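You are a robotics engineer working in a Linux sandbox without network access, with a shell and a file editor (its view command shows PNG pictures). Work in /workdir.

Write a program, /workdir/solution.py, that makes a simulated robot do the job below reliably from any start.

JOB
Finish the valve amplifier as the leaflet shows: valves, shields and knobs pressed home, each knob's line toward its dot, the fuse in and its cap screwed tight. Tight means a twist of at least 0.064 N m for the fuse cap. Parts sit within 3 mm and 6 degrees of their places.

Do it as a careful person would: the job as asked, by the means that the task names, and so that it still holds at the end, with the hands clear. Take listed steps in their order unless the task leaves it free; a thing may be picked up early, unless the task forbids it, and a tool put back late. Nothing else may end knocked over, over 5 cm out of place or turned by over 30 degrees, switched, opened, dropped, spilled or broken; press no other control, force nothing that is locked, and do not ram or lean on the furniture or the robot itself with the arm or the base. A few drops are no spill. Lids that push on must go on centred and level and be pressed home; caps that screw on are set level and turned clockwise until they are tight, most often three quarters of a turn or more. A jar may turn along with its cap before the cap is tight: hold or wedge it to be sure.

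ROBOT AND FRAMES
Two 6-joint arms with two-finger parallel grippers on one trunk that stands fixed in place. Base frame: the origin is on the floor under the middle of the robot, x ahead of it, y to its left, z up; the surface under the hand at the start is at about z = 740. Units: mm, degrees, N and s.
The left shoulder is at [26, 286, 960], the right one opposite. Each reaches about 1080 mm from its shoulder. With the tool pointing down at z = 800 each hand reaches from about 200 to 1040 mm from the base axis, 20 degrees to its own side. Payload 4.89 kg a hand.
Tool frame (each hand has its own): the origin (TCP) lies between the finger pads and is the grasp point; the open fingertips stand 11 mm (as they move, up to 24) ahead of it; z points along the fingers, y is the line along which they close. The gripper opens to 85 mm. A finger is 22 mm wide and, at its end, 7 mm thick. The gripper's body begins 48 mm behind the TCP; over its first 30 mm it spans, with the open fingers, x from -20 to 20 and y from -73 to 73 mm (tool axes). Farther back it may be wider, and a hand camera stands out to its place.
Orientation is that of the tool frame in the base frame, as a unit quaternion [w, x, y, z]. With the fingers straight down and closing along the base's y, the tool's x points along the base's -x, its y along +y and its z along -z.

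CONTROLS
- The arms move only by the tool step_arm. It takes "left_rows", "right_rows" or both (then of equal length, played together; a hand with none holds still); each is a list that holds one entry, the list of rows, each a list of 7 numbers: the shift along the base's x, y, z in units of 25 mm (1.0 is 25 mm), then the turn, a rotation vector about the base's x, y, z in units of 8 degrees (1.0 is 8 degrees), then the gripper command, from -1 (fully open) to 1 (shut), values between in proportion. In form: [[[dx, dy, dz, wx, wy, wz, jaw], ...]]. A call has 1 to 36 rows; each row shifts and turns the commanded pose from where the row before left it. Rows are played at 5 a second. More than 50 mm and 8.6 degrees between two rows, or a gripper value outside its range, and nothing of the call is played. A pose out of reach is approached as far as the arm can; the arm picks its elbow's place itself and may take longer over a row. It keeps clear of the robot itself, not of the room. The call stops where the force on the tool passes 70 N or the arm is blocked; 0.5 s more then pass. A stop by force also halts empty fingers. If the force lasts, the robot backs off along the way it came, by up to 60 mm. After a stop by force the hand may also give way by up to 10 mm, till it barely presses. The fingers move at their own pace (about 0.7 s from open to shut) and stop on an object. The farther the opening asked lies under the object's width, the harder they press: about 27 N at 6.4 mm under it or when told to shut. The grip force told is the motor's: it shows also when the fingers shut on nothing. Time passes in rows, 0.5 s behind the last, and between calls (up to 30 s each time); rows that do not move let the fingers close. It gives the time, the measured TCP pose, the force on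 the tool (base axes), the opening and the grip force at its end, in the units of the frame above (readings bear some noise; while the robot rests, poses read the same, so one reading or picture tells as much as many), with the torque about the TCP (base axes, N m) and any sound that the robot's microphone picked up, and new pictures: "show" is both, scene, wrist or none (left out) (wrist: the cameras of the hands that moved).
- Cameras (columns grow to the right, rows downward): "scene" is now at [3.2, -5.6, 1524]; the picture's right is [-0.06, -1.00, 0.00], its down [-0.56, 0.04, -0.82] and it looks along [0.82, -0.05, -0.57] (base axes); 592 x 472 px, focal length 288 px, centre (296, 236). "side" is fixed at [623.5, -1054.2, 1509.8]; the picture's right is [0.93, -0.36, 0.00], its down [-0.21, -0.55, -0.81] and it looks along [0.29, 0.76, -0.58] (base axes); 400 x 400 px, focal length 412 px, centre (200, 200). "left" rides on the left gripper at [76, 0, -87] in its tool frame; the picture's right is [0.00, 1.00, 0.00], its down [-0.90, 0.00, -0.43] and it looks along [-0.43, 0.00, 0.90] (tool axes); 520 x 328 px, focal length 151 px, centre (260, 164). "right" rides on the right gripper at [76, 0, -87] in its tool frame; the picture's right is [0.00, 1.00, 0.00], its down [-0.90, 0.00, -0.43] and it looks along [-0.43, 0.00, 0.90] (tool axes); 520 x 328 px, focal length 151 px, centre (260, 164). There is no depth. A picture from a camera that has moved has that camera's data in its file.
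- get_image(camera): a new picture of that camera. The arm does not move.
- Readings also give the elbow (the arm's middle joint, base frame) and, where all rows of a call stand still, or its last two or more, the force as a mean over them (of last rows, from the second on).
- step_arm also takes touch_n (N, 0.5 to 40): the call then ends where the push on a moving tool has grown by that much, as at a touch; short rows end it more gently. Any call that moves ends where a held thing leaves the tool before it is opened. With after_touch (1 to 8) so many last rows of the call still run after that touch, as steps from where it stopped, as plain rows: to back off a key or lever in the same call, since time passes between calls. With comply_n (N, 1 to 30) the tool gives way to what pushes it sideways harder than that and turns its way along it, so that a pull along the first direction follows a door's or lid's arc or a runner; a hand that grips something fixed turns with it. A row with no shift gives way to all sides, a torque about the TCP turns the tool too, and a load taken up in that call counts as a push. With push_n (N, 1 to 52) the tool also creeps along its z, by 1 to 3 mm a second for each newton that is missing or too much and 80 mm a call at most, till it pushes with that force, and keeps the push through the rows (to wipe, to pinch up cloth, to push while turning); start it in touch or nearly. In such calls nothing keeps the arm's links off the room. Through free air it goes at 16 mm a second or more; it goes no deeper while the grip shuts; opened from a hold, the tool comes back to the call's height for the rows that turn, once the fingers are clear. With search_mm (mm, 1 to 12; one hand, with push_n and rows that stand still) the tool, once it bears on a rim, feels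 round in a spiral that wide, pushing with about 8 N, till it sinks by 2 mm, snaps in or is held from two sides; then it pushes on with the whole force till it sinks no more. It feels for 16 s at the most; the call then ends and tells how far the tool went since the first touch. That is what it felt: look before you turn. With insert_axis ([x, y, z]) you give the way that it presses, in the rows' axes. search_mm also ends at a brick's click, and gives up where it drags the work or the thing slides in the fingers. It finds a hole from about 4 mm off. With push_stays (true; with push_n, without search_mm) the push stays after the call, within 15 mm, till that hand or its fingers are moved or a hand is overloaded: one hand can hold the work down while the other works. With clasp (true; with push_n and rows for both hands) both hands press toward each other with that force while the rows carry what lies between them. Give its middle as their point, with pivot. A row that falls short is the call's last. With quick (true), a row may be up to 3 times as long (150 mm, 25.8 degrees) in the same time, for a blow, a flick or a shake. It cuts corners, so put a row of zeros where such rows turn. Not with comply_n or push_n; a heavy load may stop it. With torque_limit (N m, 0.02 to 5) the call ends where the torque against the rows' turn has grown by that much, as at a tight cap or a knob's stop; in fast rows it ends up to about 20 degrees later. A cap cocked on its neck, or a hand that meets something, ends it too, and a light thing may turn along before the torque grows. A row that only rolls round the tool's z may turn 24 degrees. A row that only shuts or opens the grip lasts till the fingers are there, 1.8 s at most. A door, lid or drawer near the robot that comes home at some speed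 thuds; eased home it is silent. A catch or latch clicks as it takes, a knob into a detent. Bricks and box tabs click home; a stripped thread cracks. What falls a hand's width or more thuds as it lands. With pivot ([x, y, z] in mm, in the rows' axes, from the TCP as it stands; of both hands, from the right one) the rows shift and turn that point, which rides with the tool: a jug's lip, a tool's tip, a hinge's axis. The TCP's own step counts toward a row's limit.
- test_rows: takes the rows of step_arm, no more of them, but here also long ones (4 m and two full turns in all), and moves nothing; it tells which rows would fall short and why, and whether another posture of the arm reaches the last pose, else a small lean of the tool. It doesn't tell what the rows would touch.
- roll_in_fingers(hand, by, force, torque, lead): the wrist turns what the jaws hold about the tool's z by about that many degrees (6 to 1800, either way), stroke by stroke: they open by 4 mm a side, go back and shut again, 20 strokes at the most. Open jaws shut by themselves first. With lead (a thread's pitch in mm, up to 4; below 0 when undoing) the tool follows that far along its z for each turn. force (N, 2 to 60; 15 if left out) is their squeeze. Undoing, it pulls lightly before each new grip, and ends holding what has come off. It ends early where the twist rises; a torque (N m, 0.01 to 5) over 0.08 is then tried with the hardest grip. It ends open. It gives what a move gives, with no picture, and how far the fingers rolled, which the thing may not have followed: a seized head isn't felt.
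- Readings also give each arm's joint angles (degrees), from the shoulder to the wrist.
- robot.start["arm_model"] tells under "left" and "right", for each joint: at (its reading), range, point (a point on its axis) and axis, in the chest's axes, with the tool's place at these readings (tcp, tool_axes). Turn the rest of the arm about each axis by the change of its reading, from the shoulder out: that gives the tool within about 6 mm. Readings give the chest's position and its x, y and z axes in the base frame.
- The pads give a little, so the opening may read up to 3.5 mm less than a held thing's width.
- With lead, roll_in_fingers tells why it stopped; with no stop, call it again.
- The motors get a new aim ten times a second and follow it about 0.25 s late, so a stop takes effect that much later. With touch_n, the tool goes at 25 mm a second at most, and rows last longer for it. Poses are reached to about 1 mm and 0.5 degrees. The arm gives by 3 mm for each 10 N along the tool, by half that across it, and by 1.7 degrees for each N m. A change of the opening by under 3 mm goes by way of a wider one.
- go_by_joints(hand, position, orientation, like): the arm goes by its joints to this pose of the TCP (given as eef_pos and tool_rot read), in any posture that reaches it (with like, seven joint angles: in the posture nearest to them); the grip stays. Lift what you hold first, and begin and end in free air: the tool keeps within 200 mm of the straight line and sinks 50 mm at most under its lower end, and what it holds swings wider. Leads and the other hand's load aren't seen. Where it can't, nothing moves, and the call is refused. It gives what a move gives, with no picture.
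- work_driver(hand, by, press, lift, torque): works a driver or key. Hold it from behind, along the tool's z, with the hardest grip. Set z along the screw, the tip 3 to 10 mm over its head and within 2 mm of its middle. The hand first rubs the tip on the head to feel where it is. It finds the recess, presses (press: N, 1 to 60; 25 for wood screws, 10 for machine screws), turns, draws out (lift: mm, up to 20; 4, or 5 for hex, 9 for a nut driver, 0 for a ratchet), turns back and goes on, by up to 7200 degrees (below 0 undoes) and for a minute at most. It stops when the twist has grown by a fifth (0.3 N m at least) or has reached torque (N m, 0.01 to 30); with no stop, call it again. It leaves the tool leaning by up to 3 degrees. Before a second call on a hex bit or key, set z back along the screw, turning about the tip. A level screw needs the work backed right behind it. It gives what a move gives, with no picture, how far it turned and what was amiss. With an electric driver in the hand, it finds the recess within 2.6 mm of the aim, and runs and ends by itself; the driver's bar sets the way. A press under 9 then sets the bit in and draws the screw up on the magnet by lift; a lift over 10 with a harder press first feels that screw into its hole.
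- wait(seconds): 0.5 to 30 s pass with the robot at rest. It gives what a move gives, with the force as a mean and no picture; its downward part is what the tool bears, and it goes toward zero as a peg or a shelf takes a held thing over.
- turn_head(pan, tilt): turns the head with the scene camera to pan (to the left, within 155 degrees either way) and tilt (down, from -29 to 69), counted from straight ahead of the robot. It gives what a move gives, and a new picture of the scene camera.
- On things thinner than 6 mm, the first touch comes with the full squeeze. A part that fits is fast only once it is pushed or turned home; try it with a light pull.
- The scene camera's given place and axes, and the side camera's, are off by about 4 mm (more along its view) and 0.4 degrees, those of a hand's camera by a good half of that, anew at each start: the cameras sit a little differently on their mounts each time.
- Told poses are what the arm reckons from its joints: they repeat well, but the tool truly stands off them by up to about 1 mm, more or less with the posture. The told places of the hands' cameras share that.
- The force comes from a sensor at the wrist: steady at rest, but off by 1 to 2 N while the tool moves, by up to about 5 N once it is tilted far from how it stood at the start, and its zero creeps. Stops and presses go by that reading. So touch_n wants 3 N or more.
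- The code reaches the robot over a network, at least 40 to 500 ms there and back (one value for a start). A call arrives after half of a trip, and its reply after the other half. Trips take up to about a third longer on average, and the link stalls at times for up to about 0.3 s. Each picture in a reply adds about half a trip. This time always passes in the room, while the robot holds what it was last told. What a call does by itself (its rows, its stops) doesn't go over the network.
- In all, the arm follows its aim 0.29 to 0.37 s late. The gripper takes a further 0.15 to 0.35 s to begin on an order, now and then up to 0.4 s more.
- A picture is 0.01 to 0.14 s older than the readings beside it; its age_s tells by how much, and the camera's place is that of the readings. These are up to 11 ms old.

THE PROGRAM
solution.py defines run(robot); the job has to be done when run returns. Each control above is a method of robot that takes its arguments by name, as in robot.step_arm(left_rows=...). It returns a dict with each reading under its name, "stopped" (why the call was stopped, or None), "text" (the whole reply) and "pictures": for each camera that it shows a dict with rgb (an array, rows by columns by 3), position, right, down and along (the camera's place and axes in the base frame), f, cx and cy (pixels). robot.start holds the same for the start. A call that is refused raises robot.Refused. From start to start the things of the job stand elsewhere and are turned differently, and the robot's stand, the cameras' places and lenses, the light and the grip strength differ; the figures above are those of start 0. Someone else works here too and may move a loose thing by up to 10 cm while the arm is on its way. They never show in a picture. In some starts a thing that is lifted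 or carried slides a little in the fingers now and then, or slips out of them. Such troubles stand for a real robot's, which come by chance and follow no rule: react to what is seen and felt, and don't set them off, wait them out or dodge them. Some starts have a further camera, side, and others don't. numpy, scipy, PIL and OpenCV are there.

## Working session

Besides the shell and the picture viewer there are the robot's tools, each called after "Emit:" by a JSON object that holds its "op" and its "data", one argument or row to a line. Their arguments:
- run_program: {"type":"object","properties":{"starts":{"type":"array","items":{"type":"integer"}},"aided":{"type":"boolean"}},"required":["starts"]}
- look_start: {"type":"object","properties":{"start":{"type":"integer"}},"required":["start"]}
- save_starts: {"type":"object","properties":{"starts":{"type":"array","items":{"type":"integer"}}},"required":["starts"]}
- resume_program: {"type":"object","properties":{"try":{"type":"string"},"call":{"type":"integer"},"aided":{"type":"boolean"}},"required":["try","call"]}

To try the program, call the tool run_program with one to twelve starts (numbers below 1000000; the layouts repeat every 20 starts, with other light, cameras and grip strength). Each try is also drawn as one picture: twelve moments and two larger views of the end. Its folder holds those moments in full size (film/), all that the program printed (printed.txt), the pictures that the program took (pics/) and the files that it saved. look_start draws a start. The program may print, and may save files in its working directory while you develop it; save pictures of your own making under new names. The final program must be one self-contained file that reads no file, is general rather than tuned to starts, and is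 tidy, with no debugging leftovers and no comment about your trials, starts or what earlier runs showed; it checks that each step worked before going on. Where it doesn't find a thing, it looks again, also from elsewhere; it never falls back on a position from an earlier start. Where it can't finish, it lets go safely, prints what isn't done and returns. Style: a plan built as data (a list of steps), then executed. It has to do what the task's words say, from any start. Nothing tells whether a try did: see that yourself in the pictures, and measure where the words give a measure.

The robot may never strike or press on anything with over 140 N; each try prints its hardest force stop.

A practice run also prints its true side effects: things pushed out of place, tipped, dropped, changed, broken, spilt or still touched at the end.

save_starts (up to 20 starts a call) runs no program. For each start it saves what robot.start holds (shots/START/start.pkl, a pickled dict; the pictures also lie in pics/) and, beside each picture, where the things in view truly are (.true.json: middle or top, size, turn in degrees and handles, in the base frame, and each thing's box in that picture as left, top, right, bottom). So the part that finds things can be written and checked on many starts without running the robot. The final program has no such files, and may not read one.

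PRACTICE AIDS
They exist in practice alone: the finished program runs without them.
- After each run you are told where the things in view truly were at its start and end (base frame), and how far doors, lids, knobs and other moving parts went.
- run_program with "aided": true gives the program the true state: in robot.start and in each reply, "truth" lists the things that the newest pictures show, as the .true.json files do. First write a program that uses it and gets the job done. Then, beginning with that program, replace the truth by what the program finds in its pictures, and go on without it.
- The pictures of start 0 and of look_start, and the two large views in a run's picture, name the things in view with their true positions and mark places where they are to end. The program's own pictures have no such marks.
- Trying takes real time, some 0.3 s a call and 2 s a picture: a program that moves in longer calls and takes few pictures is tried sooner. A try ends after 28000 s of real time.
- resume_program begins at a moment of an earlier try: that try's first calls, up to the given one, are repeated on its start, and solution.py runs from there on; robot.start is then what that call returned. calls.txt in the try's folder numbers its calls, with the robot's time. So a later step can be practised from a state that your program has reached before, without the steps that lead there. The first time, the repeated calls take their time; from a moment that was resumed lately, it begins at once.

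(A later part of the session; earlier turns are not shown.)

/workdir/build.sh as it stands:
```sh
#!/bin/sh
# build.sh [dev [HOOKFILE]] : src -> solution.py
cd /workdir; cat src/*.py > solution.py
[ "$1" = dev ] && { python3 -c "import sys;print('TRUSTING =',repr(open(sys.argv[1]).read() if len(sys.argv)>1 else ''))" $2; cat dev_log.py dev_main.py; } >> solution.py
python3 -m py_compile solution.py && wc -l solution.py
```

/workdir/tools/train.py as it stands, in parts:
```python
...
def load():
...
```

Emit:
{"op": "run_program", "data": {
  "starts": [203,303,163,183],
  "aided": true
}}

```text
start 203: the program ran to its end; ended at 431 s after 148 calls; force stops 0; side effects: none; picture: runs/023_start203/film.png
truly, at the start (base frame, mm): amplifier fuse middle [638.0, 195.0, 769.0], turned -90.0 degrees; power valve middle [975.0, 177.0, 755.0], turned -95.0 degrees; power valve middle [931.0, 211.0, 761.0], turned 110.0 degrees; rectifier valve middle [563.0, 97.0, 780.0], turned 55.0 degrees; small valve middle [685.0, 225.0, 788.0], turned -90.0 degrees; small valve middle [750.0, 225.0, 788.0], turned -90.0 degrees; small valve middle [815.0, 225.0, 788.0], turned -90.0 degrees; valve shield middle [613.0, -369.0, 781.0], turned 60.0 degrees; valve shield middle [722.0, -415.0, 781.0], turned 132.0 degrees; valve shield middle [866.0, -245.0, 781.0], turned -179.0 degrees; fuse cap middle [558.0, -107.0, 752.0], turned 19.0 degrees; control knob middle [840.0, -25.0, 758.0], turned -112.0 degrees; control knob middle [847.0, -160.0, 758.0], turned -167.0 degrees; control knob middle [547.0, -157.0, 752.0], turned -91.0 degrees; control knob middle [860.0, -346.0, 758.0], turned -62.0 degrees; valve rack middle [735.0, 195.0, 757.0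], turned -90.0 degrees
truly, at the end (base frame, mm): power valve middle [768.0, -70.0, 844.0], turned -71.0 degrees; power valve middle [768.0, -8.0, 844.0], turned -51.0 degrees; rectifier valve middle [563.0, 97.0, 780.0], turned 55.0 degrees; small valve middle [685.0, 225.0, 788.0], turned -90.0 degrees; small valve middle [750.0, 225.0, 788.0], turned -90.0 degrees; small valve middle [815.0, 225.0, 788.0], turned -90.0 degrees; valve shield middle [613.0, -369.0, 781.0], turned 60.0 degrees; valve shield middle [722.0, -415.0, 781.0], turned 132.0 degrees; valve shield middle [866.0, -245.0, 781.0], turned -179.0 degrees; fuse cap middle [558.0, -107.0, 752.0], turned 19.0 degrees; control knob middle [490.0, -1.0, 749.0], turned -76.0 degrees; control knob middle [847.0, -160.0, 758.0], turned -167.0 degrees; control knob middle [547.0, -157.0, 752.0], turned -91.0 degrees; control knob middle [860.0, -346.0, 758.0], turned -62.0 degrees
The amplifier is finished.
t 431 calls 148 pics 83 real 540

start 303: the program ran to its end; ended at 487 s after 150 calls; force stops 0; side effects: none; picture: runs/023_start303/film.png
truly, at the start (base frame, mm): amplifier fuse middle [638.0, 195.0, 769.0], turned -90.0 degrees; power valve middle [975.0, 177.0, 755.0], turned -95.0 degrees; power valve middle [931.0, 211.0, 761.0], turned 110.0 degrees; rectifier valve middle [563.0, 97.0, 780.0], turned 55.0 degrees; small valve middle [685.0, 225.0, 788.0], turned -90.0 degrees; small valve middle [750.0, 225.0, 788.0], turned -90.0 degrees; small valve middle [815.0, 225.0, 788.0], turned -90.0 degrees; valve shield middle [613.0, -369.0, 781.0], turned 60.0 degrees; valve shield middle [722.0, -415.0, 781.0], turned 132.0 degrees; valve shield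 middle [866.0, -245.0, 781.0], turned -179.0 degrees; fuse cap middle [558.0, -107.0, 752.0], turned 19.0 degrees; control knob middle [840.0, -25.0, 758.0], turned -112.0 degrees; control knob middle [847.0, -160.0, 758.0], turned -167.0 degrees; control knob middle [547.0, -157.0, 752.0], turned -91.0 degrees; control knob middle [860.0, -346.0, 758.0], turned -62.0 degrees; amplifier chassis middle [710.0, -70.0, 800.0], turned -90.0 degrees
truly, at the end (base frame, mm): power valve middle [768.0, -71.0, 844.0], turned -72.0 degrees; power valve middle [768.0, -9.0, 844.0], turned -102.0 degrees; rectifier valve middle [563.0, 97.0, 780.0], turned 55.0 degrees; small valve middle [685.0, 225.0, 788.0], turned -90.0 degrees; small valve middle [750.0, 225.0, 788.0], turned -90.0 degrees; small valve middle [815.0, 225.0, 788.0], turned -90.0 degrees; valve shield middle [613.0, -369.0, 781.0], turned 60.0 degrees; valve shield middle [722.0, -415.0, 781.0], turned 132.0 degrees; valve shield middle [866.0, -245.0, 781.0], turned -179.0 degrees; fuse cap middle [558.0, -107.0, 752.0], turned 19.0 degrees; control knob middle [490.0, -1.0, 749.0], turned -91.0 degrees; control knob middle [847.0, -160.0, 758.0], turned -167.0 degrees; control knob middle [547.0, -157.0, 752.0], turned -91.0 degrees; control knob middle [860.0, -346.0, 758.0], turned -62.0 degrees
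The amplifier is finished.
t 487 calls 150 pics 85 real 577

start 163: the program ran to its end; ended at 446 s after 148 calls; force stops 0; side effects: none; picture: runs/023_start163/film.png
truly, at the start (base frame, mm): power valve middle [975.0, 177.0, 755.0], turned -95.0 degrees; power valve middle [931.0, 211.0, 761.0], turned 110.0 degrees; rectifier valve middle [563.0, 97.0, 780.0], turned 55.0 degrees; small valve middle [685.0, 225.0, 788.0], turned -90.0 degrees; small valve middle [750.0, 225.0, 788.0], turned -90.0 degrees; small valve middle [815.0, 225.0, 788.0], turned -90.0 degrees; valve shield middle [613.0, -369.0, 781.0], turned 60.0 degrees; valve shield middle [722.0, -415.0, 781.0], turned 132.0 degrees; valve shield middle [866.0, -245.0, 781.0], turned -179.0 degrees; fuse cap middle [558.0, -107.0, 752.0], turned 19.0 degrees; control knob middle [840.0, -25.0, 758.0], turned -112.0 degrees; control knob middle [847.0, -160.0, 758.0], turned -167.0 degrees; control knob middle [547.0, -157.0, 752.0], turned -91.0 degrees; control knob middle [860.0, -346.0, 758.0], turned -62.0 degrees; amplifier chassis middle [710.0, -70.0, 800.0], turned -90.0 degrees; amplifier project board middle [740.0, -70.0, 744.0], turned -90.0 degrees
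truly, at the end (base frame, mm): power valve middle [768.0, -70.0, 844.0], turned -56.0 degrees; power valve middle [768.0, -8.0, 844.0], turned -37.0 degrees; rectifier valve middle [563.0, 97.0, 780.0], turned 55.0 degrees; small valve middle [685.0, 225.0, 788.0], turned -90.0 degrees; small valve middle [750.0, 225.0, 788.0], turned -90.0 degrees; small valve middle [815.0, 225.0, 788.0], turned -90.0 degrees; valve shield middle [613.0, -369.0, 781.0], turned 60.0 degrees; valve shield middle [722.0, -415.0, 781.0], turned 132.0 degrees; valve shield middle [866.0, -245.0, 781.0], turned -179.0 degrees; fuse cap middle [558.0, -107.0, 752.0], turned 19.0 degrees; control knob middle [489.0, 3.0, 749.0], turned -92.0 degrees; control knob middle [847.0, -160.0, 758.0], turned -167.0 degrees; control knob middle [547.0, -157.0, 752.0], turned -91.0 degrees; control knob middle [860.0, -346.0, 758.0], turned -62.0 degrees
The amplifier is finished.
t 446 calls 148 pics 84 real 550

start 183: the program ran to its end; ended at 507 s after 148 calls; force stops 0; side effects: none; picture: runs/023_start183/film.png
truly, at the start (base frame, mm): power valve middle [975.0, 177.0, 755.0], turned -95.0 degrees; power valve middle [931.0, 211.0, 761.0], turned 110.0 degrees; rectifier valve middle [563.0, 97.0, 780.0], turned 55.0 degrees; small valve middle [685.0, 225.0, 788.0], turned -90.0 degrees; small valve middle [750.0, 225.0, 788.0], turned -90.0 degrees; small valve middle [815.0, 225.0, 788.0], turned -90.0 degrees; valve shield middle [613.0, -369.0, 781.0], turned 60.0 degrees; valve shield middle [722.0, -415.0, 781.0], turned 132.0 degrees; valve shield middle [866.0, -245.0, 781.0], turned -179.0 degrees; fuse cap middle [558.0, -107.0, 752.0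], turned 19.0 degrees; control knob middle [840.0, -25.0, 758.0], turned -112.0 degrees; control knob middle [847.0, -160.0, 758.0], turned -167.0 degrees; control knob middle [547.0, -157.0, 752.0], turned -91.0 degrees; control knob middle [860.0, -346.0, 758.0], turned -62.0 degrees; valve rack middle [735.0, 195.0, 757.0], turned -90.0 degrees; amplifier chassis middle [710.0, -70.0, 800.0], turned -90.0 degrees
truly, at the end (base frame, mm): power valve middle [768.0, -70.0, 844.0], turned -71.0 degrees; power valve middle [768.0, -9.0, 844.0], turned -54.0 degrees; rectifier valve middle [563.0, 97.0, 780.0], turned 55.0 degrees; small valve middle [685.0, 225.0, 788.0], turned -90.0 degrees; small valve middle [750.0, 225.0, 788.0], turned -90.0 degrees; small valve middle [815.0, 225.0, 788.0], turned -90.0 degrees; valve shield middle [613.0, -369.0, 781.0], turned 60.0 degrees; valve shield middle [722.0, -415.0, 781.0], turned 132.0 degrees; valve shield middle [866.0, -245.0, 781.0], turned -179.0 degrees; fuse cap middle [558.0, -107.0, 752.0], turned 19.0 degrees; control knob middle [489.0, 0.0, 749.0], turned -74.0 degrees; control knob middle [847.0, -160.0, 758.0], turned -167.0 degrees; control knob middle [547.0, -157.0, 752.0], turned -91.0 degrees; control knob middle [860.0, -346.0, 758.0], turned -62.0 degrees
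The amplifier is finished.
t 506 calls 148 pics 84 real 583
```

```bash
cd /workdir && for s in 303 183; do echo == $s; grep -e "pick_up [lr]" -e "close_on" -e RAISED -e "step_arm" runs/023_start$s/notes.txt | sed -e 's/np.float64//g' -e 's/  */ /g' | cut -c1-130 | grep -v "force on the tool changed"; done; ls runs/022_start303/pics | head -150 | tr '\n' ' ' | cut -c1-300; cat tools/atpics.py
```

```text
== 303
49 160 pick_up right control knob [840.2 -26.2 757.5] tilt 0.0 pitch 0.0 cost 3.7 [490.1 -1.5 739. ]
50 169 close_on err [ 0.3 -1.5 -0.5] tilt 0/0 yaw 0.7 open 38
54 177 close_on -> True 20.6
65 221 pick_up left power valve [930.1 210.4 758.5] tilt 98.1 pitch 105.0 cost 15.2 [440.2 208.5 755.2]
66 229 close_on err [-0.7 -0.7 -2.2] tilt 98/99 open 44
70 239 close_on -> True 31.8
80 270 pick_up left power valve [491.1 218.2 754.3] tilt 90.9 pitch 45.0 cost 7.6 [490.2 208.5 739. ]
81 278 close_on err [-1.1 -0.9 -1.7] tilt 91/91 open 44
85 288 close_on -> True 30.1
92 306 pick_up left power valve [487.3 208. 789. ] tilt 0.0 pitch 0.0 cost 4.0 left power valve
93 308 close_on err [-1.7 0.1 -1. ] tilt 0/0 open 44
97 318 close_on -> True 30.1
109 367 pick_up left power valve [974.5 176.3 754.4] tilt 90.7 pitch 120.0 cost 19.1 [440.2 208.5 755.2]
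110 375 close_on err [-0.7 -0.6 -0.8] tilt 90/91 open 44
115 385 close_on -> True 31.5
125 416 pick_up left power valve [490.5 207.5 754. ] tilt 91.2 pitch 45.0 cost 8.0 [490.2 208.5 739. ]
126 422 close_on err [-0.5 -0.4 -1.1] tilt 91/91 open 44
130 432 close_on -> True 29.0
137 450 pick_up left power valve [489.8 209.1 789. ] tilt 0.0 pitch 0.0 cost 4.5 right power valve
138 452 close_on err [-1.4 -0.7 -1. ] tilt 0/0 open 44
142 462 close_on -> True 29.7
== 183
47 165 pick_up right control knob [840.5 -24.8 756.9] tilt 0.0 pitch 0.0 cost 3.6 [489.9 -0.9 738.4]
48 174 close_on err [ 0.8 0.1 -1.1] tilt 0/0 yaw 1.0 open 38
52 183 close_on -> True 20.4
63 228 pick_up left power valve [930.5 211.2 758.2] tilt 98.0 pitch 105.0 cost 15.1 [439.6 209.1 754.6]
64 237 close_on err [-0.4 0.2 -2.8] tilt 98/99 open 44
68 247 close_on -> True 32.0
78 280 pick_up left power valve [490.3 207.3 753.9] tilt 90.9 pitch 45.0 cost 7.8 [489.6 209.1 738.4]
79 288 close_on err [-0.7 -0.8 -2.1] tilt 91/91 open 44
83 298 close_on -> True 30.0
90 316 pick_up left power valve [487.9 209.1 788.4] tilt 0.0 pitch 0.0 cost 4.0 left power valve
91 319 close_on err [-1.1 0. -1.6] tilt 0/0 open 44
95 330 close_on -> True 30.0
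108 382 pick_up left power valve [974.4 176.2 754. ] tilt 90.6 pitch 120.0 cost 23.2 [439.6 209.1 754.6]
109 390 close_on err [-0.7 -0.7 -1.1] tilt 91/91 open 44
113 400 close_on -> True 31.2
123 432 pick_up left power valve [490.2 209.7 753.7] tilt 90.8 pitch 45.0 cost 7.8 [489.6 209.1 738.4]
124 439 close_on err [-0.8 -0.1 -1.3] tilt 91/91 open 44
128 448 close_on -> True 29.1
135 467 pick_up left power valve [487. 209.8 788.4] tilt 0.0 pitch 0.0 cost 4.4 right power valve
136 470 close_on err [-0.9 0.6 -1.6] tilt 0/0 open 44
140 480 close_on -> True 29.6
000_left.json 000_left.png 000_right.json 000_right.png 000_scene.json 000_scene.png 000_side.json 000_side.png 002_left.json 002_left.png 002_right.json 002_right.png 003_left.json 003_left.png 003_right.json 003_right.png 007_left.json 007_left.png 008_left.json 008_left.png 010_left.json 010_left
"""atpics.py RUN FROM TO x y z : like at.py for runs without a log (camera mounts taken as true; bench given as chassis x y yaw)"""
_n=__name__; __name__='x'
exec(open('/workdir/tools/show_marks.py').read()); import json
run,a,b=sys.argv[1],int(sys.argv[2]),int(sys.argv[3]); c=np.array(sys.argv[4:7],float); cx,cy,yaw=map(float,sys.argv[7:10])
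ch=level((cx,cy,794),yaw); mat=ch@level((0,30,-45)); bench=Bench(ch,mat,mat@level((0,181,-9)),ch@level((-265,25,-28)))
vs=[]
for f in sorted(glob.glob(run+'/pics/*.json')):
    n,cam=os.path.basename(f)[:-5].split('_')
    if a<=int(n)<=b and cam in('left','right'):
        p=json.load(open(f)); p['rgb']=cv2.imread(f[:-4]+'png')[...,::-1]; arm=FakeArm(cam)
        C=Pose(np.array(p['position']),np.array([p['right'],p['down'],p['along']]).T); Rt=C.R@np.array([[0,1,0],[-.9026,0,-.4305],[-.4305,0,.9026]])
        q=Rotation.from_matrix(Rt).as_quat(); arm.reply={cam+'_opening':85,cam+'_tool_rot':[q[3],*q[:3]],cam+'_eef_pos':C.p-Rt@CAMERA}
        vs.append(View(p,arm))
for v in vs: v.marks=detect(v,c[2])
parts=[p for p in find_parts(bench,vs) if norm(p.middle-c)<150]
for p in parts: print(p.kind.name,p.middle.round(1),round(p.tilt),round(heading(p.pose.axis)),round(p.trust,2))
sheet(crops(vs,c,half=50,S=250,parts=parts)[:10],5)
```

```bash
cd /workdir && python3 - <<'E'
import json,glob,re
for run in ('runs/022_start303','runs/019_start203'):
    fs=sorted(glob.glob(run+'/pics/*.json'))
    out=[]
    for f in fs:
        n=int(f.split('/')[-1].split('_')[0])
        if 40<n<330:
            j=json.load(open(f)); out.append('%d%s:%s'%(n,f.split('_')[-1][0],','.join('%.0f'%x for x in j['position'])))
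    print(run,' '.join(o for o in out if 'r:' not in o)[:3300]); print()
    break
E
```

```text
runs/022_start303 50l:972,232,986 52l:973,122,986 54l:895,179,907 55l:974,177,907 56l:994,174,937 58l:930,266,986 59l:930,155,986 60l:851,210,917 62l:931,212,917 63l:981,212,917 86l:929,267,985 87l:929,157,986 88l:850,212,917 89l:930,211,917 91l:980,211,917 92l:812,210,902 104l:490,263,984 105l:490,152,984 107l:571,208,906 108l:491,209,906 109l:410,211,906 110l:515,208,928 122l:489,263,984 123l:490,153,984 124l:413,228,968 131l:746,63,1000 142l:974,121,984 144l:975,231,984 145l:895,177,906 146l:974,177,906 148l:994,177,936 149l:828,175,853 162l:440,119,1003 163l:439,299,1003 164l:440,478,1003 165l:610,479,1003 167l:610,299,1002 168l:609,119,1003 169l:779,119,1002 170l:779,299,1003 171l:779,479,1003 179l:968,231,984 180l:968,121,984 182l:890,172,906 183l:970,177,904 184l:990,181,904 186l:969,230,985 187l:969,120,985 189l:890,170,906 190l:970,175,906 191l:990,180,906 192l:825,164,854 203l:491,153,986 204l:490,264,986 205l:570,207,907 206l:492,206,907 207l:410,207,906 209l:516,206,928 225l:585,-61,1003 226l:585,119,1003 227l:585,299,1003 228l:755,299,1002 229l:755,119,1003 230l:755,-60,1003 231l:864,-0,1003 232l:894,120,1034 233l:924,300,1003 242l:560,177,986 243l:561,66,985 246l:395,-91,1049 248l:394,89,1049 249l:395,269,1048 250l:565,270,1049 251l:564,89,1049 252l:564,-91,1049 253l:734,-91,1049 254l:734,89,1049 255l:734,269,1048 264l:496,172,986 265l:496,63,986 266l:574,127,906 267l:495,117,906 268l:416,108,907 269l:496,173,986 271l:497,63,986 272l:574,125,906 273l:495,116,906 274l:415,108,906 275l:422,108,901 286l:490,153,984 287l:489,263,984 288l:570,208,906 289l:490,207,906 290l:410,205,905 291l:516,208,929 302l:490,264,985 303l:490,154,985 304l:416,229,968 310l:729,-6,1000
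```

```bash
cd /workdir && ./build.sh && cmp solution.py keep_clean2.py && echo same
```

```text
2492 solution.py
same
```

Emit:
{"op": "run_program", "data": {
  "starts": [312,313,314,315,316,317,318,319,321,323,324,326]
}}

```text
start 312: the program ran to its end; ended at 870 s after 319 calls; force stops 0; side effects: none; picture: runs/024_start312/film.png
truly, at the start (base frame, mm): power valve middle [730.0, 331.0, 799.0], turned -117.0 degrees; power valve middle [647.0, 333.0, 799.0], turned -86.0 degrees; rectifier valve middle [803.0, 343.0, 789.0], turned 75.0 degrees; small valve middle [735.0, 275.0, 788.0], turned -90.0 degrees; small valve middle [800.0, 275.0, 788.0], turned -90.0 degrees; small valve middle [865.0, 275.0, 788.0], turned -90.0 degrees; valve shield middle [950.0, -271.0, 781.0], turned 57.0 degrees; valve shield middle [730.0, -412.0, 781.0], turned 103.0 degrees; valve shield middle [705.0, -362.0, 781.0], turned 34.0 degrees; fuse cap middle [634.0, -180.0, 761.0], turned 73.0 degrees; control knob middle [562.0, -101.0, 749.0], turned -53.0 degrees; control knob middle [807.0, -507.0, 749.0], turned -69.0 degrees; control knob middle [733.0, -498.0, 749.0], turned 125.0 degrees; control knob middle [892.0, -28.0, 758.0], turned -85.0 degrees; valve rack middle [785.0, 245.0, 757.0], turned -90.0 degrees; amplifier chassis middle [760.0, -20.0, 800.0], turned -90.0 degrees
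truly, at the end (base frame, mm): power valve middle [818.0, -20.0, 844.0], turned -132.0 degrees; power valve middle [818.0, 42.0, 844.0], turned -161.0 degrees; rectifier valve middle [818.0, -82.0, 834.0], turned -15.0 degrees; small valve middle [752.0, 35.0, 823.0], turned -120.0 degrees; valve shield middle [752.0, -25.0, 829.0], turned 102.0 degrees; valve shield middle [752.0, 95.0, 829.0], turned 149.0 degrees; valve shield middle [752.0, 35.0, 829.0], turned 84.0 degrees; fuse cap middle [752.0, -105.0, 817.0], turned 61.0 degrees; control knob middle [696.0, -95.0, 806.0], turned -91.0 degrees; control knob middle [696.0, 100.0, 806.0], turned -90.0 degrees; control knob middle [696.0, 35.0, 806.0], turned -90.0 degrees; control knob middle [696.0, -30.0, 806.0], turned -90.0 degrees
The amplifier is finished.

start 313: the program ran to its end; ended at 906 s after 315 calls; force stops 0; side effects: none; picture: runs/024_start313/film.png
truly, at the start (base frame, mm): power valve middle [843.0, 7.0, 799.0], turned -79.0 degrees; power valve middle [676.0, 419.0, 799.0], turned -171.0 degrees; rectifier valve middle [857.0, 120.0, 789.0], turned -103.0 degrees; small valve middle [685.0, 325.0, 788.0], turned -90.0 degrees; small valve middle [750.0, 325.0, 788.0], turned -90.0 degrees; small valve middle [815.0, 325.0, 788.0], turned -90.0 degrees; valve shield middle [882.0, -201.0, 781.0], turned -117.0 degrees; valve shield middle [941.0, -295.0, 755.0], turned -90.0 degrees; valve shield middle [895.0, -264.0, 781.0], turned -36.0 degrees; fuse cap middle [817.0, -362.0, 761.0], turned -170.0 degrees; control knob middle [629.0, -330.0, 758.0], turned 176.0 degrees; control knob middle [518.0, -297.0, 749.0], turned 28.0 degrees; control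 knob middle [537.0, -95.0, 749.0], turned -74.0 degrees; control knob middle [635.0, -259.0, 758.0], turned 146.0 degrees; valve rack middle [735.0, 295.0, 757.0], turned -90.0 degrees; amplifier chassis middle [710.0, 30.0, 800.0], turned -90.0 degrees
truly, at the end (base frame, mm): power valve middle [768.0, 92.0, 844.0], turned -139.0 degrees; power valve middle [768.0, 30.0, 844.0], turned 114.0 degrees; rectifier valve middle [768.0, -32.0, 834.0], turned -149.0 degrees; small valve middle [702.0, 145.0, 823.0], turned -90.0 degrees; valve shield middle [702.0, 145.0, 829.0], turned -74.0 degrees; valve shield middle [702.0, 25.0, 829.0], turned -151.0 degrees; valve shield middle [702.0, 85.0, 829.0], turned 5.0 degrees; fuse cap middle [702.0, -55.0, 817.0], turned -168.0 degrees; control knob middle [646.0, 85.0, 806.0], turned -91.0 degrees; control knob middle [646.0, -45.0, 806.0], turned -91.0 degrees; control knob middle [646.0, 150.0, 806.0], turned -88.0 degrees; control knob middle [646.0, 20.0, 806.0], turned -91.0 degrees
The amplifier is finished.

start 314: the program ran to its end; ended at 873 s after 287 calls; force stops 0; side effects: none; picture: runs/024_start314/film.png
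truly, at the start (base frame, mm): power valve middle [743.0, 416.0, 799.0], turned 117.0 degrees; power valve middle [873.0, 45.0, 799.0], turned -32.0 degrees; rectifier valve middle [605.0, 362.0, 789.0], turned -156.0 degrees; small valve middle [685.0, 325.0, 788.0], turned -90.0 degrees; small valve middle [750.0, 325.0, 788.0], turned -90.0 degrees; small valve middle [815.0, 325.0, 788.0], turned -90.0 degrees; valve shield middle [853.0, -347.0, 781.0], turned -16.0 degrees; valve shield middle [577.0, -201.0, 781.0], turned 31.0 degrees; valve shield middle [653.0, -309.0, 781.0], turned -174.0 degrees; fuse cap middle [806.0, -403.0, 752.0], turned 88.0 degrees; control knob middle [862.0, -280.0, 758.0], turned 86.0 degrees; control knob middle [829.0, -204.0, 758.0], turned -125.0 degrees; control knob middle [755.0, -446.0, 749.0], turned -3.0 degrees; control knob middle [759.0, -306.0, 758.0], turned -136.0 degrees; valve rack middle [735.0, 295.0, 757.0], turned -90.0 degrees; amplifier chassis middle [710.0, 30.0, 800.0], turned -90.0 degrees
truly, at the end (base frame, mm): amplifier fuse middle [702.0, -55.0, 809.0], turned -105.0 degrees; power valve middle [768.0, 92.0, 844.0], turned 27.0 degrees; power valve middle [768.0, 29.0, 844.0], turned -77.0 degrees; rectifier valve middle [768.0, -32.0, 834.0], turned 114.0 degrees; valve shield middle [702.0, 145.0, 829.0], turned -15.0 degrees; valve shield middle [702.0, 25.0, 829.0], turned 61.0 degrees; valve shield middle [702.0, 85.0, 829.0], turned -128.0 degrees; fuse cap middle [702.0, -55.0, 817.0], turned 106.0 degrees; control knob middle [646.0, -45.0, 806.0], turned -92.0 degrees; control knob middle [646.0, 150.0, 806.0], turned -90.0 degrees; control knob middle [646.0, 20.0, 806.0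], turned -92.0 degrees; control knob middle [646.0, 85.0, 806.0], turned -90.0 degrees
The amplifier is finished.

start 315: the program ran to its end; ended at 896 s after 306 calls; force stops 0; side effects: none; picture: runs/024_start315/film.png
truly, at the start (base frame, mm): power valve middle [712.0, 442.0, 799.0], turned 118.0 degrees; power valve middle [543.0, 321.0, 799.0], turned 84.0 degrees; rectifier valve middle [848.0, 340.0, 789.0], turned 120.0 degrees; small valve middle [635.0, 375.0, 788.0], turned -90.0 degrees; small valve middle [700.0, 375.0, 788.0], turned -90.0 degrees; small valve middle [765.0, 375.0, 788.0], turned -90.0 degrees; valve shield middle [729.0, -138.0, 781.0], turned -63.0 degrees; valve shield middle [716.0, -247.0, 781.0], turned 172.0 degrees; valve shield middle [480.0, -167.0, 755.0], turned -92.0 degrees; fuse cap middle [558.0, -275.0, 761.0], turned 153.0 degrees; control knob middle [773.0, -258.0, 758.0], turned 174.0 degrees; control knob middle [793.0, 43.0, 758.0], turned 134.0 degrees; control knob middle [487.0, -76.0, 749.0], turned 55.0 degrees; control knob middle [732.0, -358.0, 749.0], turned 2.0 degrees; amplifier chassis middle [660.0, 80.0, 800.0], turned -90.0 degrees; amplifier project board middle [690.0, 80.0, 744.0], turned -90.0 degrees
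truly, at the end (base frame, mm): power valve middle [718.0, 80.0, 844.0], turned 43.0 degrees; power valve middle [718.0, 141.0, 844.0], turned 9.0 degrees; rectifier valve middle [718.0, 18.0, 834.0], turned 45.0 degrees; valve shield middle [652.0, 195.0, 829.0], turned -3.0 degrees; valve shield middle [652.0, 135.0, 829.0], turned -145.0 degrees; valve shield middle [652.0, 75.0, 829.0], turned -90.0 degrees; fuse cap middle [652.0, -5.0, 817.0], turned 161.0 degrees; control knob middle [596.0, 200.0, 806.0], turned -91.0 degrees; control knob middle [596.0, 5.0, 806.0], turned -90.0 degrees; control knob middle [596.0, 135.0, 806.0], turned -89.0 degrees; control knob middle [596.0, 70.0, 806.0], turned -91.0 degrees
The amplifier is finished.

start 316: the program ran to its end; ended at 978 s after 354 calls; force stops 0; side effects: none; picture: runs/024_start316/film.png
truly, at the start (base frame, mm): power valve middle [505.0, 89.0, 755.0], turned 93.0 degrees; power valve middle [561.0, 199.0, 790.0], turned -92.0 degrees; rectifier valve middle [611.0, 331.0, 789.0], turned 116.0 degrees; small valve middle [685.0, 275.0, 788.0], turned -90.0 degrees; small valve middle [750.0, 275.0, 788.0], turned -90.0 degrees; small valve middle [815.0, 275.0, 788.0], turned -90.0 degrees; valve shield middle [608.0, -293.0, 781.0], turned 158.0 degrees; valve shield middle [759.0, -223.0, 781.0], turned 33.0 degrees; valve shield middle [690.0, -223.0, 781.0], turned 28.0 degrees; fuse cap middle [757.0, -377.0, 761.0], turned -90.0 degrees; control knob middle [547.0, -149.0, 752.0], turned -120.0 degrees; control knob middle [902.0, -379.0, 758.0], turned 132.0 degrees; control knob middle [840.0, -207.0, 758.0], turned -67.0 degrees; control knob middle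 [712.0, -446.0, 752.0], turned 176.0 degrees; valve rack middle [735.0, 245.0, 757.0], turned -90.0 degrees; amplifier chassis middle [710.0, -20.0, 800.0], turned -90.0 degrees
truly, at the end (base frame, mm): amplifier fuse middle [703.0, -105.0, 809.0], turned -103.0 degrees; power valve middle [768.0, -21.0, 844.0], turned 63.0 degrees; power valve middle [768.0, 43.0, 844.0], turned -152.0 degrees; rectifier valve middle [768.0, -82.0, 834.0], turned 41.0 degrees; small valve middle [702.0, -25.0, 823.0], turned -120.0 degrees; valve shield middle [702.0, 95.0, 829.0], turned 159.0 degrees; valve shield middle [702.0, -25.0, 829.0], turned -10.0 degrees; valve shield middle [702.0, 35.0, 829.0], turned -1.0 degrees; fuse cap middle [702.0, -105.0, 817.0], turned -87.0 degrees; control knob middle [646.0, -30.0, 806.0], turned -92.0 degrees; control knob middle [646.0, 35.0, 806.0], turned -91.0 degrees; control knob middle [646.0, 100.0, 806.0], turned -91.0 degrees; control knob middle [646.0, -95.0, 806.0], turned -91.0 degrees
The amplifier is finished.

start 317: the program ran to its end; ended at 862 s after 306 calls; force stops 0; side effects: none; picture: runs/024_start317/film.png
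truly, at the start (base frame, mm): power valve middle [852.0, 172.0, 799.0], turned -79.0 degrees; power valve middle [848.0, 40.0, 799.0], turned 75.0 degrees; rectifier valve middle [882.0, 407.0, 789.0], turned 142.0 degrees; small valve middle [685.0, 375.0, 788.0], turned -90.0 degrees; small valve middle [750.0, 375.0, 788.0], turned -90.0 degrees; small valve middle [815.0, 375.0, 788.0], turned -90.0 degrees; valve shield middle [862.0, -133.0, 781.0], turned 167.0 degrees; valve shield middle [677.0, -357.0, 755.0], turned -159.0 degrees; valve shield middle [654.0, -278.0, 781.0], turned -36.0 degrees; fuse cap middle [749.0, -390.0, 752.0], turned 14.0 degrees; control knob middle [624.0, -195.0, 758.0], turned -108.0 degrees; control knob middle [844.0, -216.0, 758.0], turned 140.0 degrees; control knob middle [862.0, -360.0, 749.0], turned -71.0 degrees; control knob middle [582.0, 62.0, 758.0], turned 72.0 degrees; valve rack middle [735.0, 345.0, 757.0], turned -90.0 degrees; amplifier chassis middle [710.0, 80.0, 800.0], turned -90.0 degrees
truly, at the end (base frame, mm): power valve middle [768.0, 142.0, 844.0], turned -139.0 degrees; power valve middle [768.0, 80.0, 844.0], turned 31.0 degrees; rectifier valve middle [768.0, 18.0, 834.0], turned 52.0 degrees; valve shield middle [702.0, 135.0, 829.0], turned -163.0 degrees; valve shield middle [702.0, 75.0, 829.0], turned 30.0 degrees; valve shield middle [702.0, 195.0, 829.0], turned -36.0 degrees; fuse cap middle [702.0, -5.0, 817.0], turned 31.0 degrees; control knob middle [646.0, 200.0, 806.0], turned -90.0 degrees; control knob middle [646.0, 70.0, 806.0], turned -92.0 degrees; control knob middle [646.0, 135.0, 806.0], turned -89.0 degrees; control knob middle [646.0, 5.0, 806.0], turned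 -88.0 degrees
The amplifier is finished.

start 318: the program ran to its end; ended at 1204 s after 394 calls; force stops 0; side effects: none; picture: runs/024_start318/film.png
truly, at the start (base frame, mm): power valve middle [748.0, 116.0, 764.0], turned -4.0 degrees; power valve middle [820.0, 341.0, 761.0], turned 140.0 degrees; rectifier valve middle [881.0, 223.0, 755.0], turned 89.0 degrees; small valve middle [585.0, 275.0, 788.0], turned -90.0 degrees; small valve middle [650.0, 275.0, 788.0], turned -90.0 degrees; small valve middle [715.0, 275.0, 788.0], turned -90.0 degrees; valve shield middle [476.0, -230.0, 781.0], turned 35.0 degrees; valve shield middle [654.0, -227.0, 781.0], turned -178.0 degrees; valve shield middle [748.0, -344.0, 781.0], turned 45.0 degrees; fuse cap middle [559.0, -326.0, 761.0], turned -148.0 degrees; control knob middle [541.0, -405.0, 758.0], turned -127.0 degrees; control knob middle [545.0, -249.0, 758.0], turned -130.0 degrees; control knob middle [788.0, -428.0, 755.0], turned -17.0 degrees; control knob middle [624.0, -461.0, 749.0], turned -57.0 degrees; valve rack middle [635.0, 245.0, 757.0], turned -90.0 degrees; amplifier chassis middle [610.0, -20.0, 800.0], turned -90.0 degrees
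truly, at the end (base frame, mm): amplifier fuse middle [602.0, -105.0, 809.0], turned -105.0 degrees; power valve middle [668.0, -20.0, 844.0], turned 82.0 degrees; power valve middle [668.0, 42.0, 844.0], turned -34.0 degrees; rectifier valve middle [668.0, -82.0, 834.0], turned 57.0 degrees; small valve middle [602.0, -25.0, 823.0], turned -112.0 degrees; valve shield middle [602.0, 35.0, 829.0], turned 87.0 degrees; valve shield middle [602.0, -25.0, 829.0], turned 150.0 degrees; valve shield middle [602.0, 95.0, 829.0], turned 45.0 degrees; fuse cap middle [602.0, -105.0, 817.0], turned -145.0 degrees; control knob middle [546.0, 100.0, 806.0], turned -90.0 degrees; control knob middle [546.0, 35.0, 806.0], turned -89.0 degrees; control knob middle [546.0, -95.0, 806.0], turned -93.0 degrees; control knob middle [546.0, -30.0, 806.0], turned -90.0 degrees
The amplifier is finished.

start 319: the program ran to its end; ended at 1320 s after 412 calls; force stops 0; side effects: none; picture: runs/024_start319/film.png
truly, at the start (base frame, mm): power valve middle [840.0, 217.0, 799.0], turned -177.0 degrees; power valve middle [639.0, 450.0, 764.0], turned 3.0 degrees; rectifier valve middle [877.0, 281.0, 789.0], turned -105.0 degrees; small valve middle [685.0, 374.0, 788.0], turned -90.0 degrees; small valve middle [750.0, 374.0, 788.0], turned -89.0 degrees; small valve middle [815.0, 375.0, 788.0], turned -89.0 degrees; valve shield middle [616.0, -255.0, 781.0], turned -53.0 degrees; valve shield middle [954.0, -230.0, 754.0], turned 92.0 degrees; valve shield middle [778.0, -259.0, 781.0], turned -66.0 degrees; fuse cap middle [652.0, -146.0, 761.0], turned -107.0 degrees; control knob middle [524.0, 143.0, 749.0], turned -134.0 degrees; control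 knob middle [852.0, -122.0, 758.0], turned -97.0 degrees; control knob middle [934.0, -165.0, 752.0], turned -102.0 degrees; control knob middle [840.0, -356.0, 749.0], turned 87.0 degrees; valve rack middle [735.0, 344.0, 757.0], turned -89.0 degrees; amplifier chassis middle [710.0, 80.0, 800.0], turned -90.0 degrees
truly, at the end (base frame, mm): power valve middle [768.0, 142.0, 844.0], turned 108.0 degrees; power valve middle [768.0, 80.0, 844.0], turned -168.0 degrees; rectifier valve middle [768.0, 18.0, 834.0], turned 180.0 degrees; small valve middle [702.0, 75.0, 823.0], turned -120.0 degrees; valve shield middle [702.0, 195.0, 829.0], turned -10.0 degrees; valve shield middle [702.0, 75.0, 829.0], turned 31.0 degrees; valve shield middle [702.0, 135.0, 829.0], turned -26.0 degrees; fuse cap middle [702.0, -5.0, 817.0], turned -135.0 degrees; control knob middle [646.0, 200.0, 806.0], turned -90.0 degrees; control knob middle [646.0, 135.0, 806.0], turned -92.0 degrees; control knob middle [646.0, 5.0, 806.0], turned -90.0 degrees; control knob middle [646.0, 70.0, 806.0], turned -91.0 degrees
The amplifier is finished.

start 321: the program ran to its end; ended at 983 s after 328 calls; force stops 0; side effects: none; picture: runs/024_start321/film.png
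truly, at the start (base frame, mm): power valve middle [494.0, 398.0, 761.0], turned -87.0 degrees; power valve middle [514.0, 324.0, 790.0], turned -99.0 degrees; rectifier valve middle [577.0, 451.0, 789.0], turned 77.0 degrees; small valve middle [635.0, 375.0, 788.0], turned -90.0 degrees; small valve middle [700.0, 375.0, 788.0], turned -90.0 degrees; small valve middle [765.0, 375.0, 788.0], turned -90.0 degrees; valve shield middle [537.0, -55.0, 781.0], turned 177.0 degrees; valve shield middle [788.0, -160.0, 781.0], turned 19.0 degrees; valve shield middle [599.0, -131.0, 781.0], turned 53.0 degrees; fuse cap middle [584.0, -307.0, 761.0], turned 13.0 degrees; control knob middle [654.0, -270.0, 758.0], turned -74.0 degrees; control knob middle [540.0, -116.0, 758.0], turned 166.0 degrees; control knob middle [804.0, 100.0, 758.0], turned 88.0 degrees; control knob middle [791.0, -12.0, 758.0], turned 113.0 degrees; amplifier chassis middle [660.0, 80.0, 800.0], turned -90.0 degrees; valve rack middle [685.0, 345.0, 757.0], turned -90.0 degrees
truly, at the end (base frame, mm): power valve middle [718.0, 80.0, 844.0], turned 19.0 degrees; power valve middle [718.0, 141.0, 844.0], turned -175.0 degrees; rectifier valve middle [718.0, 17.0, 834.0], turned -13.0 degrees; valve shield middle [652.0, 195.0, 829.0], turned 177.0 degrees; valve shield middle [652.0, 135.0, 829.0], turned 49.0 degrees; valve shield middle [652.0, 75.0, 829.0], turned 36.0 degrees; fuse cap middle [652.0, -5.0, 817.0], turned 17.0 degrees; control knob middle [596.0, 70.0, 806.0], turned -89.0 degrees; control knob middle [596.0, 200.0, 806.0], turned -91.0 degrees; control knob middle [596.0, 135.0, 806.0], turned -93.0 degrees; control knob middle [596.0, 5.0, 806.0], turned -92.0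 degrees
The amplifier is finished.

start 323: the program ran to its end; ended at 1206 s after 432 calls; force stops 0; side effects: none; picture: runs/024_start323/film.png
truly, at the start (base frame, mm): power valve middle [975.0, 177.0, 755.0], turned -95.0 degrees; power valve middle [931.0, 211.0, 761.0], turned 110.0 degrees; rectifier valve middle [563.0, 97.0, 780.0], turned 55.0 degrees; small valve middle [685.0, 225.0, 788.0], turned -90.0 degrees; small valve middle [750.0, 225.0, 788.0], turned -90.0 degrees; small valve middle [815.0, 225.0, 788.0], turned -90.0 degrees; valve shield middle [613.0, -369.0, 781.0], turned 60.0 degrees; valve shield middle [722.0, -415.0, 781.0], turned 132.0 degrees; valve shield middle [866.0, -245.0, 781.0], turned -179.0 degrees; fuse cap middle [558.0, -107.0, 752.0], turned 19.0 degrees; control knob middle [840.0, -25.0, 758.0], turned -112.0 degrees; control knob middle [847.0, -160.0, 758.0], turned -167.0 degrees; control knob middle [547.0, -157.0, 752.0], turned -91.0 degrees; control knob middle [860.0, -346.0, 758.0], turned -62.0 degrees; amplifier chassis middle [710.0, -70.0, 800.0], turned -90.0 degrees; valve rack middle [735.0, 195.0, 757.0], turned -90.0 degrees
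truly, at the end (base frame, mm): power valve middle [768.0, -71.0, 844.0], turned -71.0 degrees; power valve middle [768.0, -9.0, 844.0], turned -54.0 degrees; rectifier valve middle [768.0, -132.0, 834.0], turned 100.0 degrees; valve shield middle [702.0, 45.0, 829.0], turned 75.0 degrees; valve shield middle [702.0, -15.0, 829.0], turned -168.0 degrees; valve shield middle [702.0, -75.0, 829.0], turned -124.0 degrees; fuse cap middle [702.0, -155.0, 817.0], turned -23.0 degrees; control knob middle [646.0, 50.0, 806.0], turned -89.0 degrees; control knob middle [646.0, -80.0, 806.0], turned -90.0 degrees; control knob middle [646.0, -145.0, 806.0], turned -89.0 degrees; control knob middle [646.0, -15.0, 806.0], turned -93.0 degrees
Couldn't fit the bass knob: the control knob slipped out of the fingers.
The amplifier is finished.

start 324: the program ran to its end; ended at 1039 s after 363 calls; force stops 0; side effects: none; picture: runs/024_start324/film.png
truly, at the start (base frame, mm): power valve middle [770.0, 209.0, 798.0], turned 101.0 degrees; power valve middle [891.0, 44.0, 799.0], turned -9.0 degrees; rectifier valve middle [568.0, 268.0, 755.0], turned 84.0 degrees; small valve middle [735.0, 325.0, 788.0], turned -90.0 degrees; small valve middle [800.0, 325.0, 788.0], turned -90.0 degrees; small valve middle [865.0, 325.0, 788.0], turned -90.0 degrees; valve shield middle [916.0, 119.0, 781.0], turned 148.0 degrees; valve shield middle [945.0, -211.0, 781.0], turned -21.0 degrees; valve shield middle [571.0, -222.0, 754.0], turned -89.0 degrees; fuse cap middle [790.0, -349.0, 761.0], turned 10.0 degrees; control knob middle [699.0, -333.0, 758.0], turned -84.0 degrees; control knob middle [916.0, -264.0, 758.0], turned 62.0 degrees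; control knob middle [822.0, -234.0, 758.0], turned 87.0 degrees; control knob middle [658.0, -400.0, 755.0], turned -170.0 degrees; valve rack middle [785.0, 295.0, 757.0], turned -90.0 degrees
truly, at the end (base frame, mm): amplifier fuse middle [752.0, -55.0, 809.0], turned -104.0 degrees; power valve middle [818.0, 30.0, 844.0], turned 128.0 degrees; power valve middle [818.0, 91.0, 844.0], turned -54.0 degrees; rectifier valve middle [818.0, -32.0, 834.0], turned -145.0 degrees; small valve middle [752.0, 25.0, 823.0], turned -120.0 degrees; valve shield middle [752.0, 145.0, 829.0], turned 177.0 degrees; valve shield middle [752.0, 85.0, 829.0], turned 25.0 degrees; valve shield middle [752.0, 25.0, 829.0], turned -16.0 degrees; fuse cap middle [752.0, -55.0, 817.0], turned 13.0 degrees; control knob middle [696.0, 150.0, 806.0], turned -90.0 degrees; control knob middle [696.0, 20.0, 806.0], turned -91.0 degrees; control knob middle [696.0, 85.0, 806.0], turned -92.0 degrees; control knob middle [696.0, -45.0, 806.0], turned -89.0 degrees
The amplifier is finished.

start 326: the program ran to its end; ended at 828 s after 274 calls; force stops 0; side effects: none; picture: runs/024_start326/film.png
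truly, at the start (base frame, mm): power valve middle [645.0, -267.0, 799.0], turned 57.0 degrees; power valve middle [589.0, -218.0, 799.0], turned -73.0 degrees; rectifier valve middle [798.0, -236.0, 789.0], turned 168.0 degrees; small valve middle [765.0, -175.0, 788.0], turned 90.0 degrees; small valve middle [700.0, -175.0, 788.0], turned 90.0 degrees; small valve middle [635.0, -175.0, 788.0], turned 90.0 degrees; valve shield middle [717.0, 603.0, 772.0], turned 161.0 degrees; valve shield middle [822.0, 514.0, 781.0], turned -172.0 degrees; valve shield middle [592.0, 281.0, 781.0], turned 42.0 degrees; fuse cap middle [796.0, 351.0, 761.0], turned 140.0 degrees; control knob middle [576.0, 511.0, 758.0], turned -113.0 degrees; control knob middle [605.0, 150.0, 758.0], turned -102.0 degrees; control knob middle [668.0, 492.0, 758.0], turned -176.0 degrees; control knob middle [546.0, 425.0, 758.0], turned 167.0 degrees; amplifier leaflet middle [434.0, 137.0, 873.0], turned 90.0 degrees; amplifier chassis middle [740.0, 120.0, 800.0], turned 90.0 degrees
truly, at the end (base frame, mm): power valve middle [682.0, 121.0, 844.0], turned 117.0 degrees; power valve middle [682.0, 59.0, 844.0], turned 2.0 degrees; rectifier valve middle [682.0, 182.0, 834.0], turned -117.0 degrees; small valve middle [748.0, 6.0, 823.0], turned 75.0 degrees; small valve middle [748.0, 65.0, 823.0], turned 108.0 degrees; small valve middle [748.0, 125.0, 823.0], turned 120.0 degrees; valve shield middle [748.0, 65.0, 829.0], turned 86.0 degrees; valve shield middle [748.0, 5.0, 829.0], turned 173.0 degrees; valve shield middle [748.0, 125.0, 829.0], turned 88.0 degrees; fuse cap middle [748.0, 205.0, 817.0], turned 128.0 degrees; control knob middle [804.0, 65.0, 806.0], turned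 90.0 degrees; control knob middle [804.0, 195.0, 806.0], turned 89.0 degrees; control knob middle [804.0, 0.0, 806.0], turned 89.0 degrees; control knob middle [804.0, 130.0, 806.0], turned 89.0 degrees
The amplifier is finished.
```

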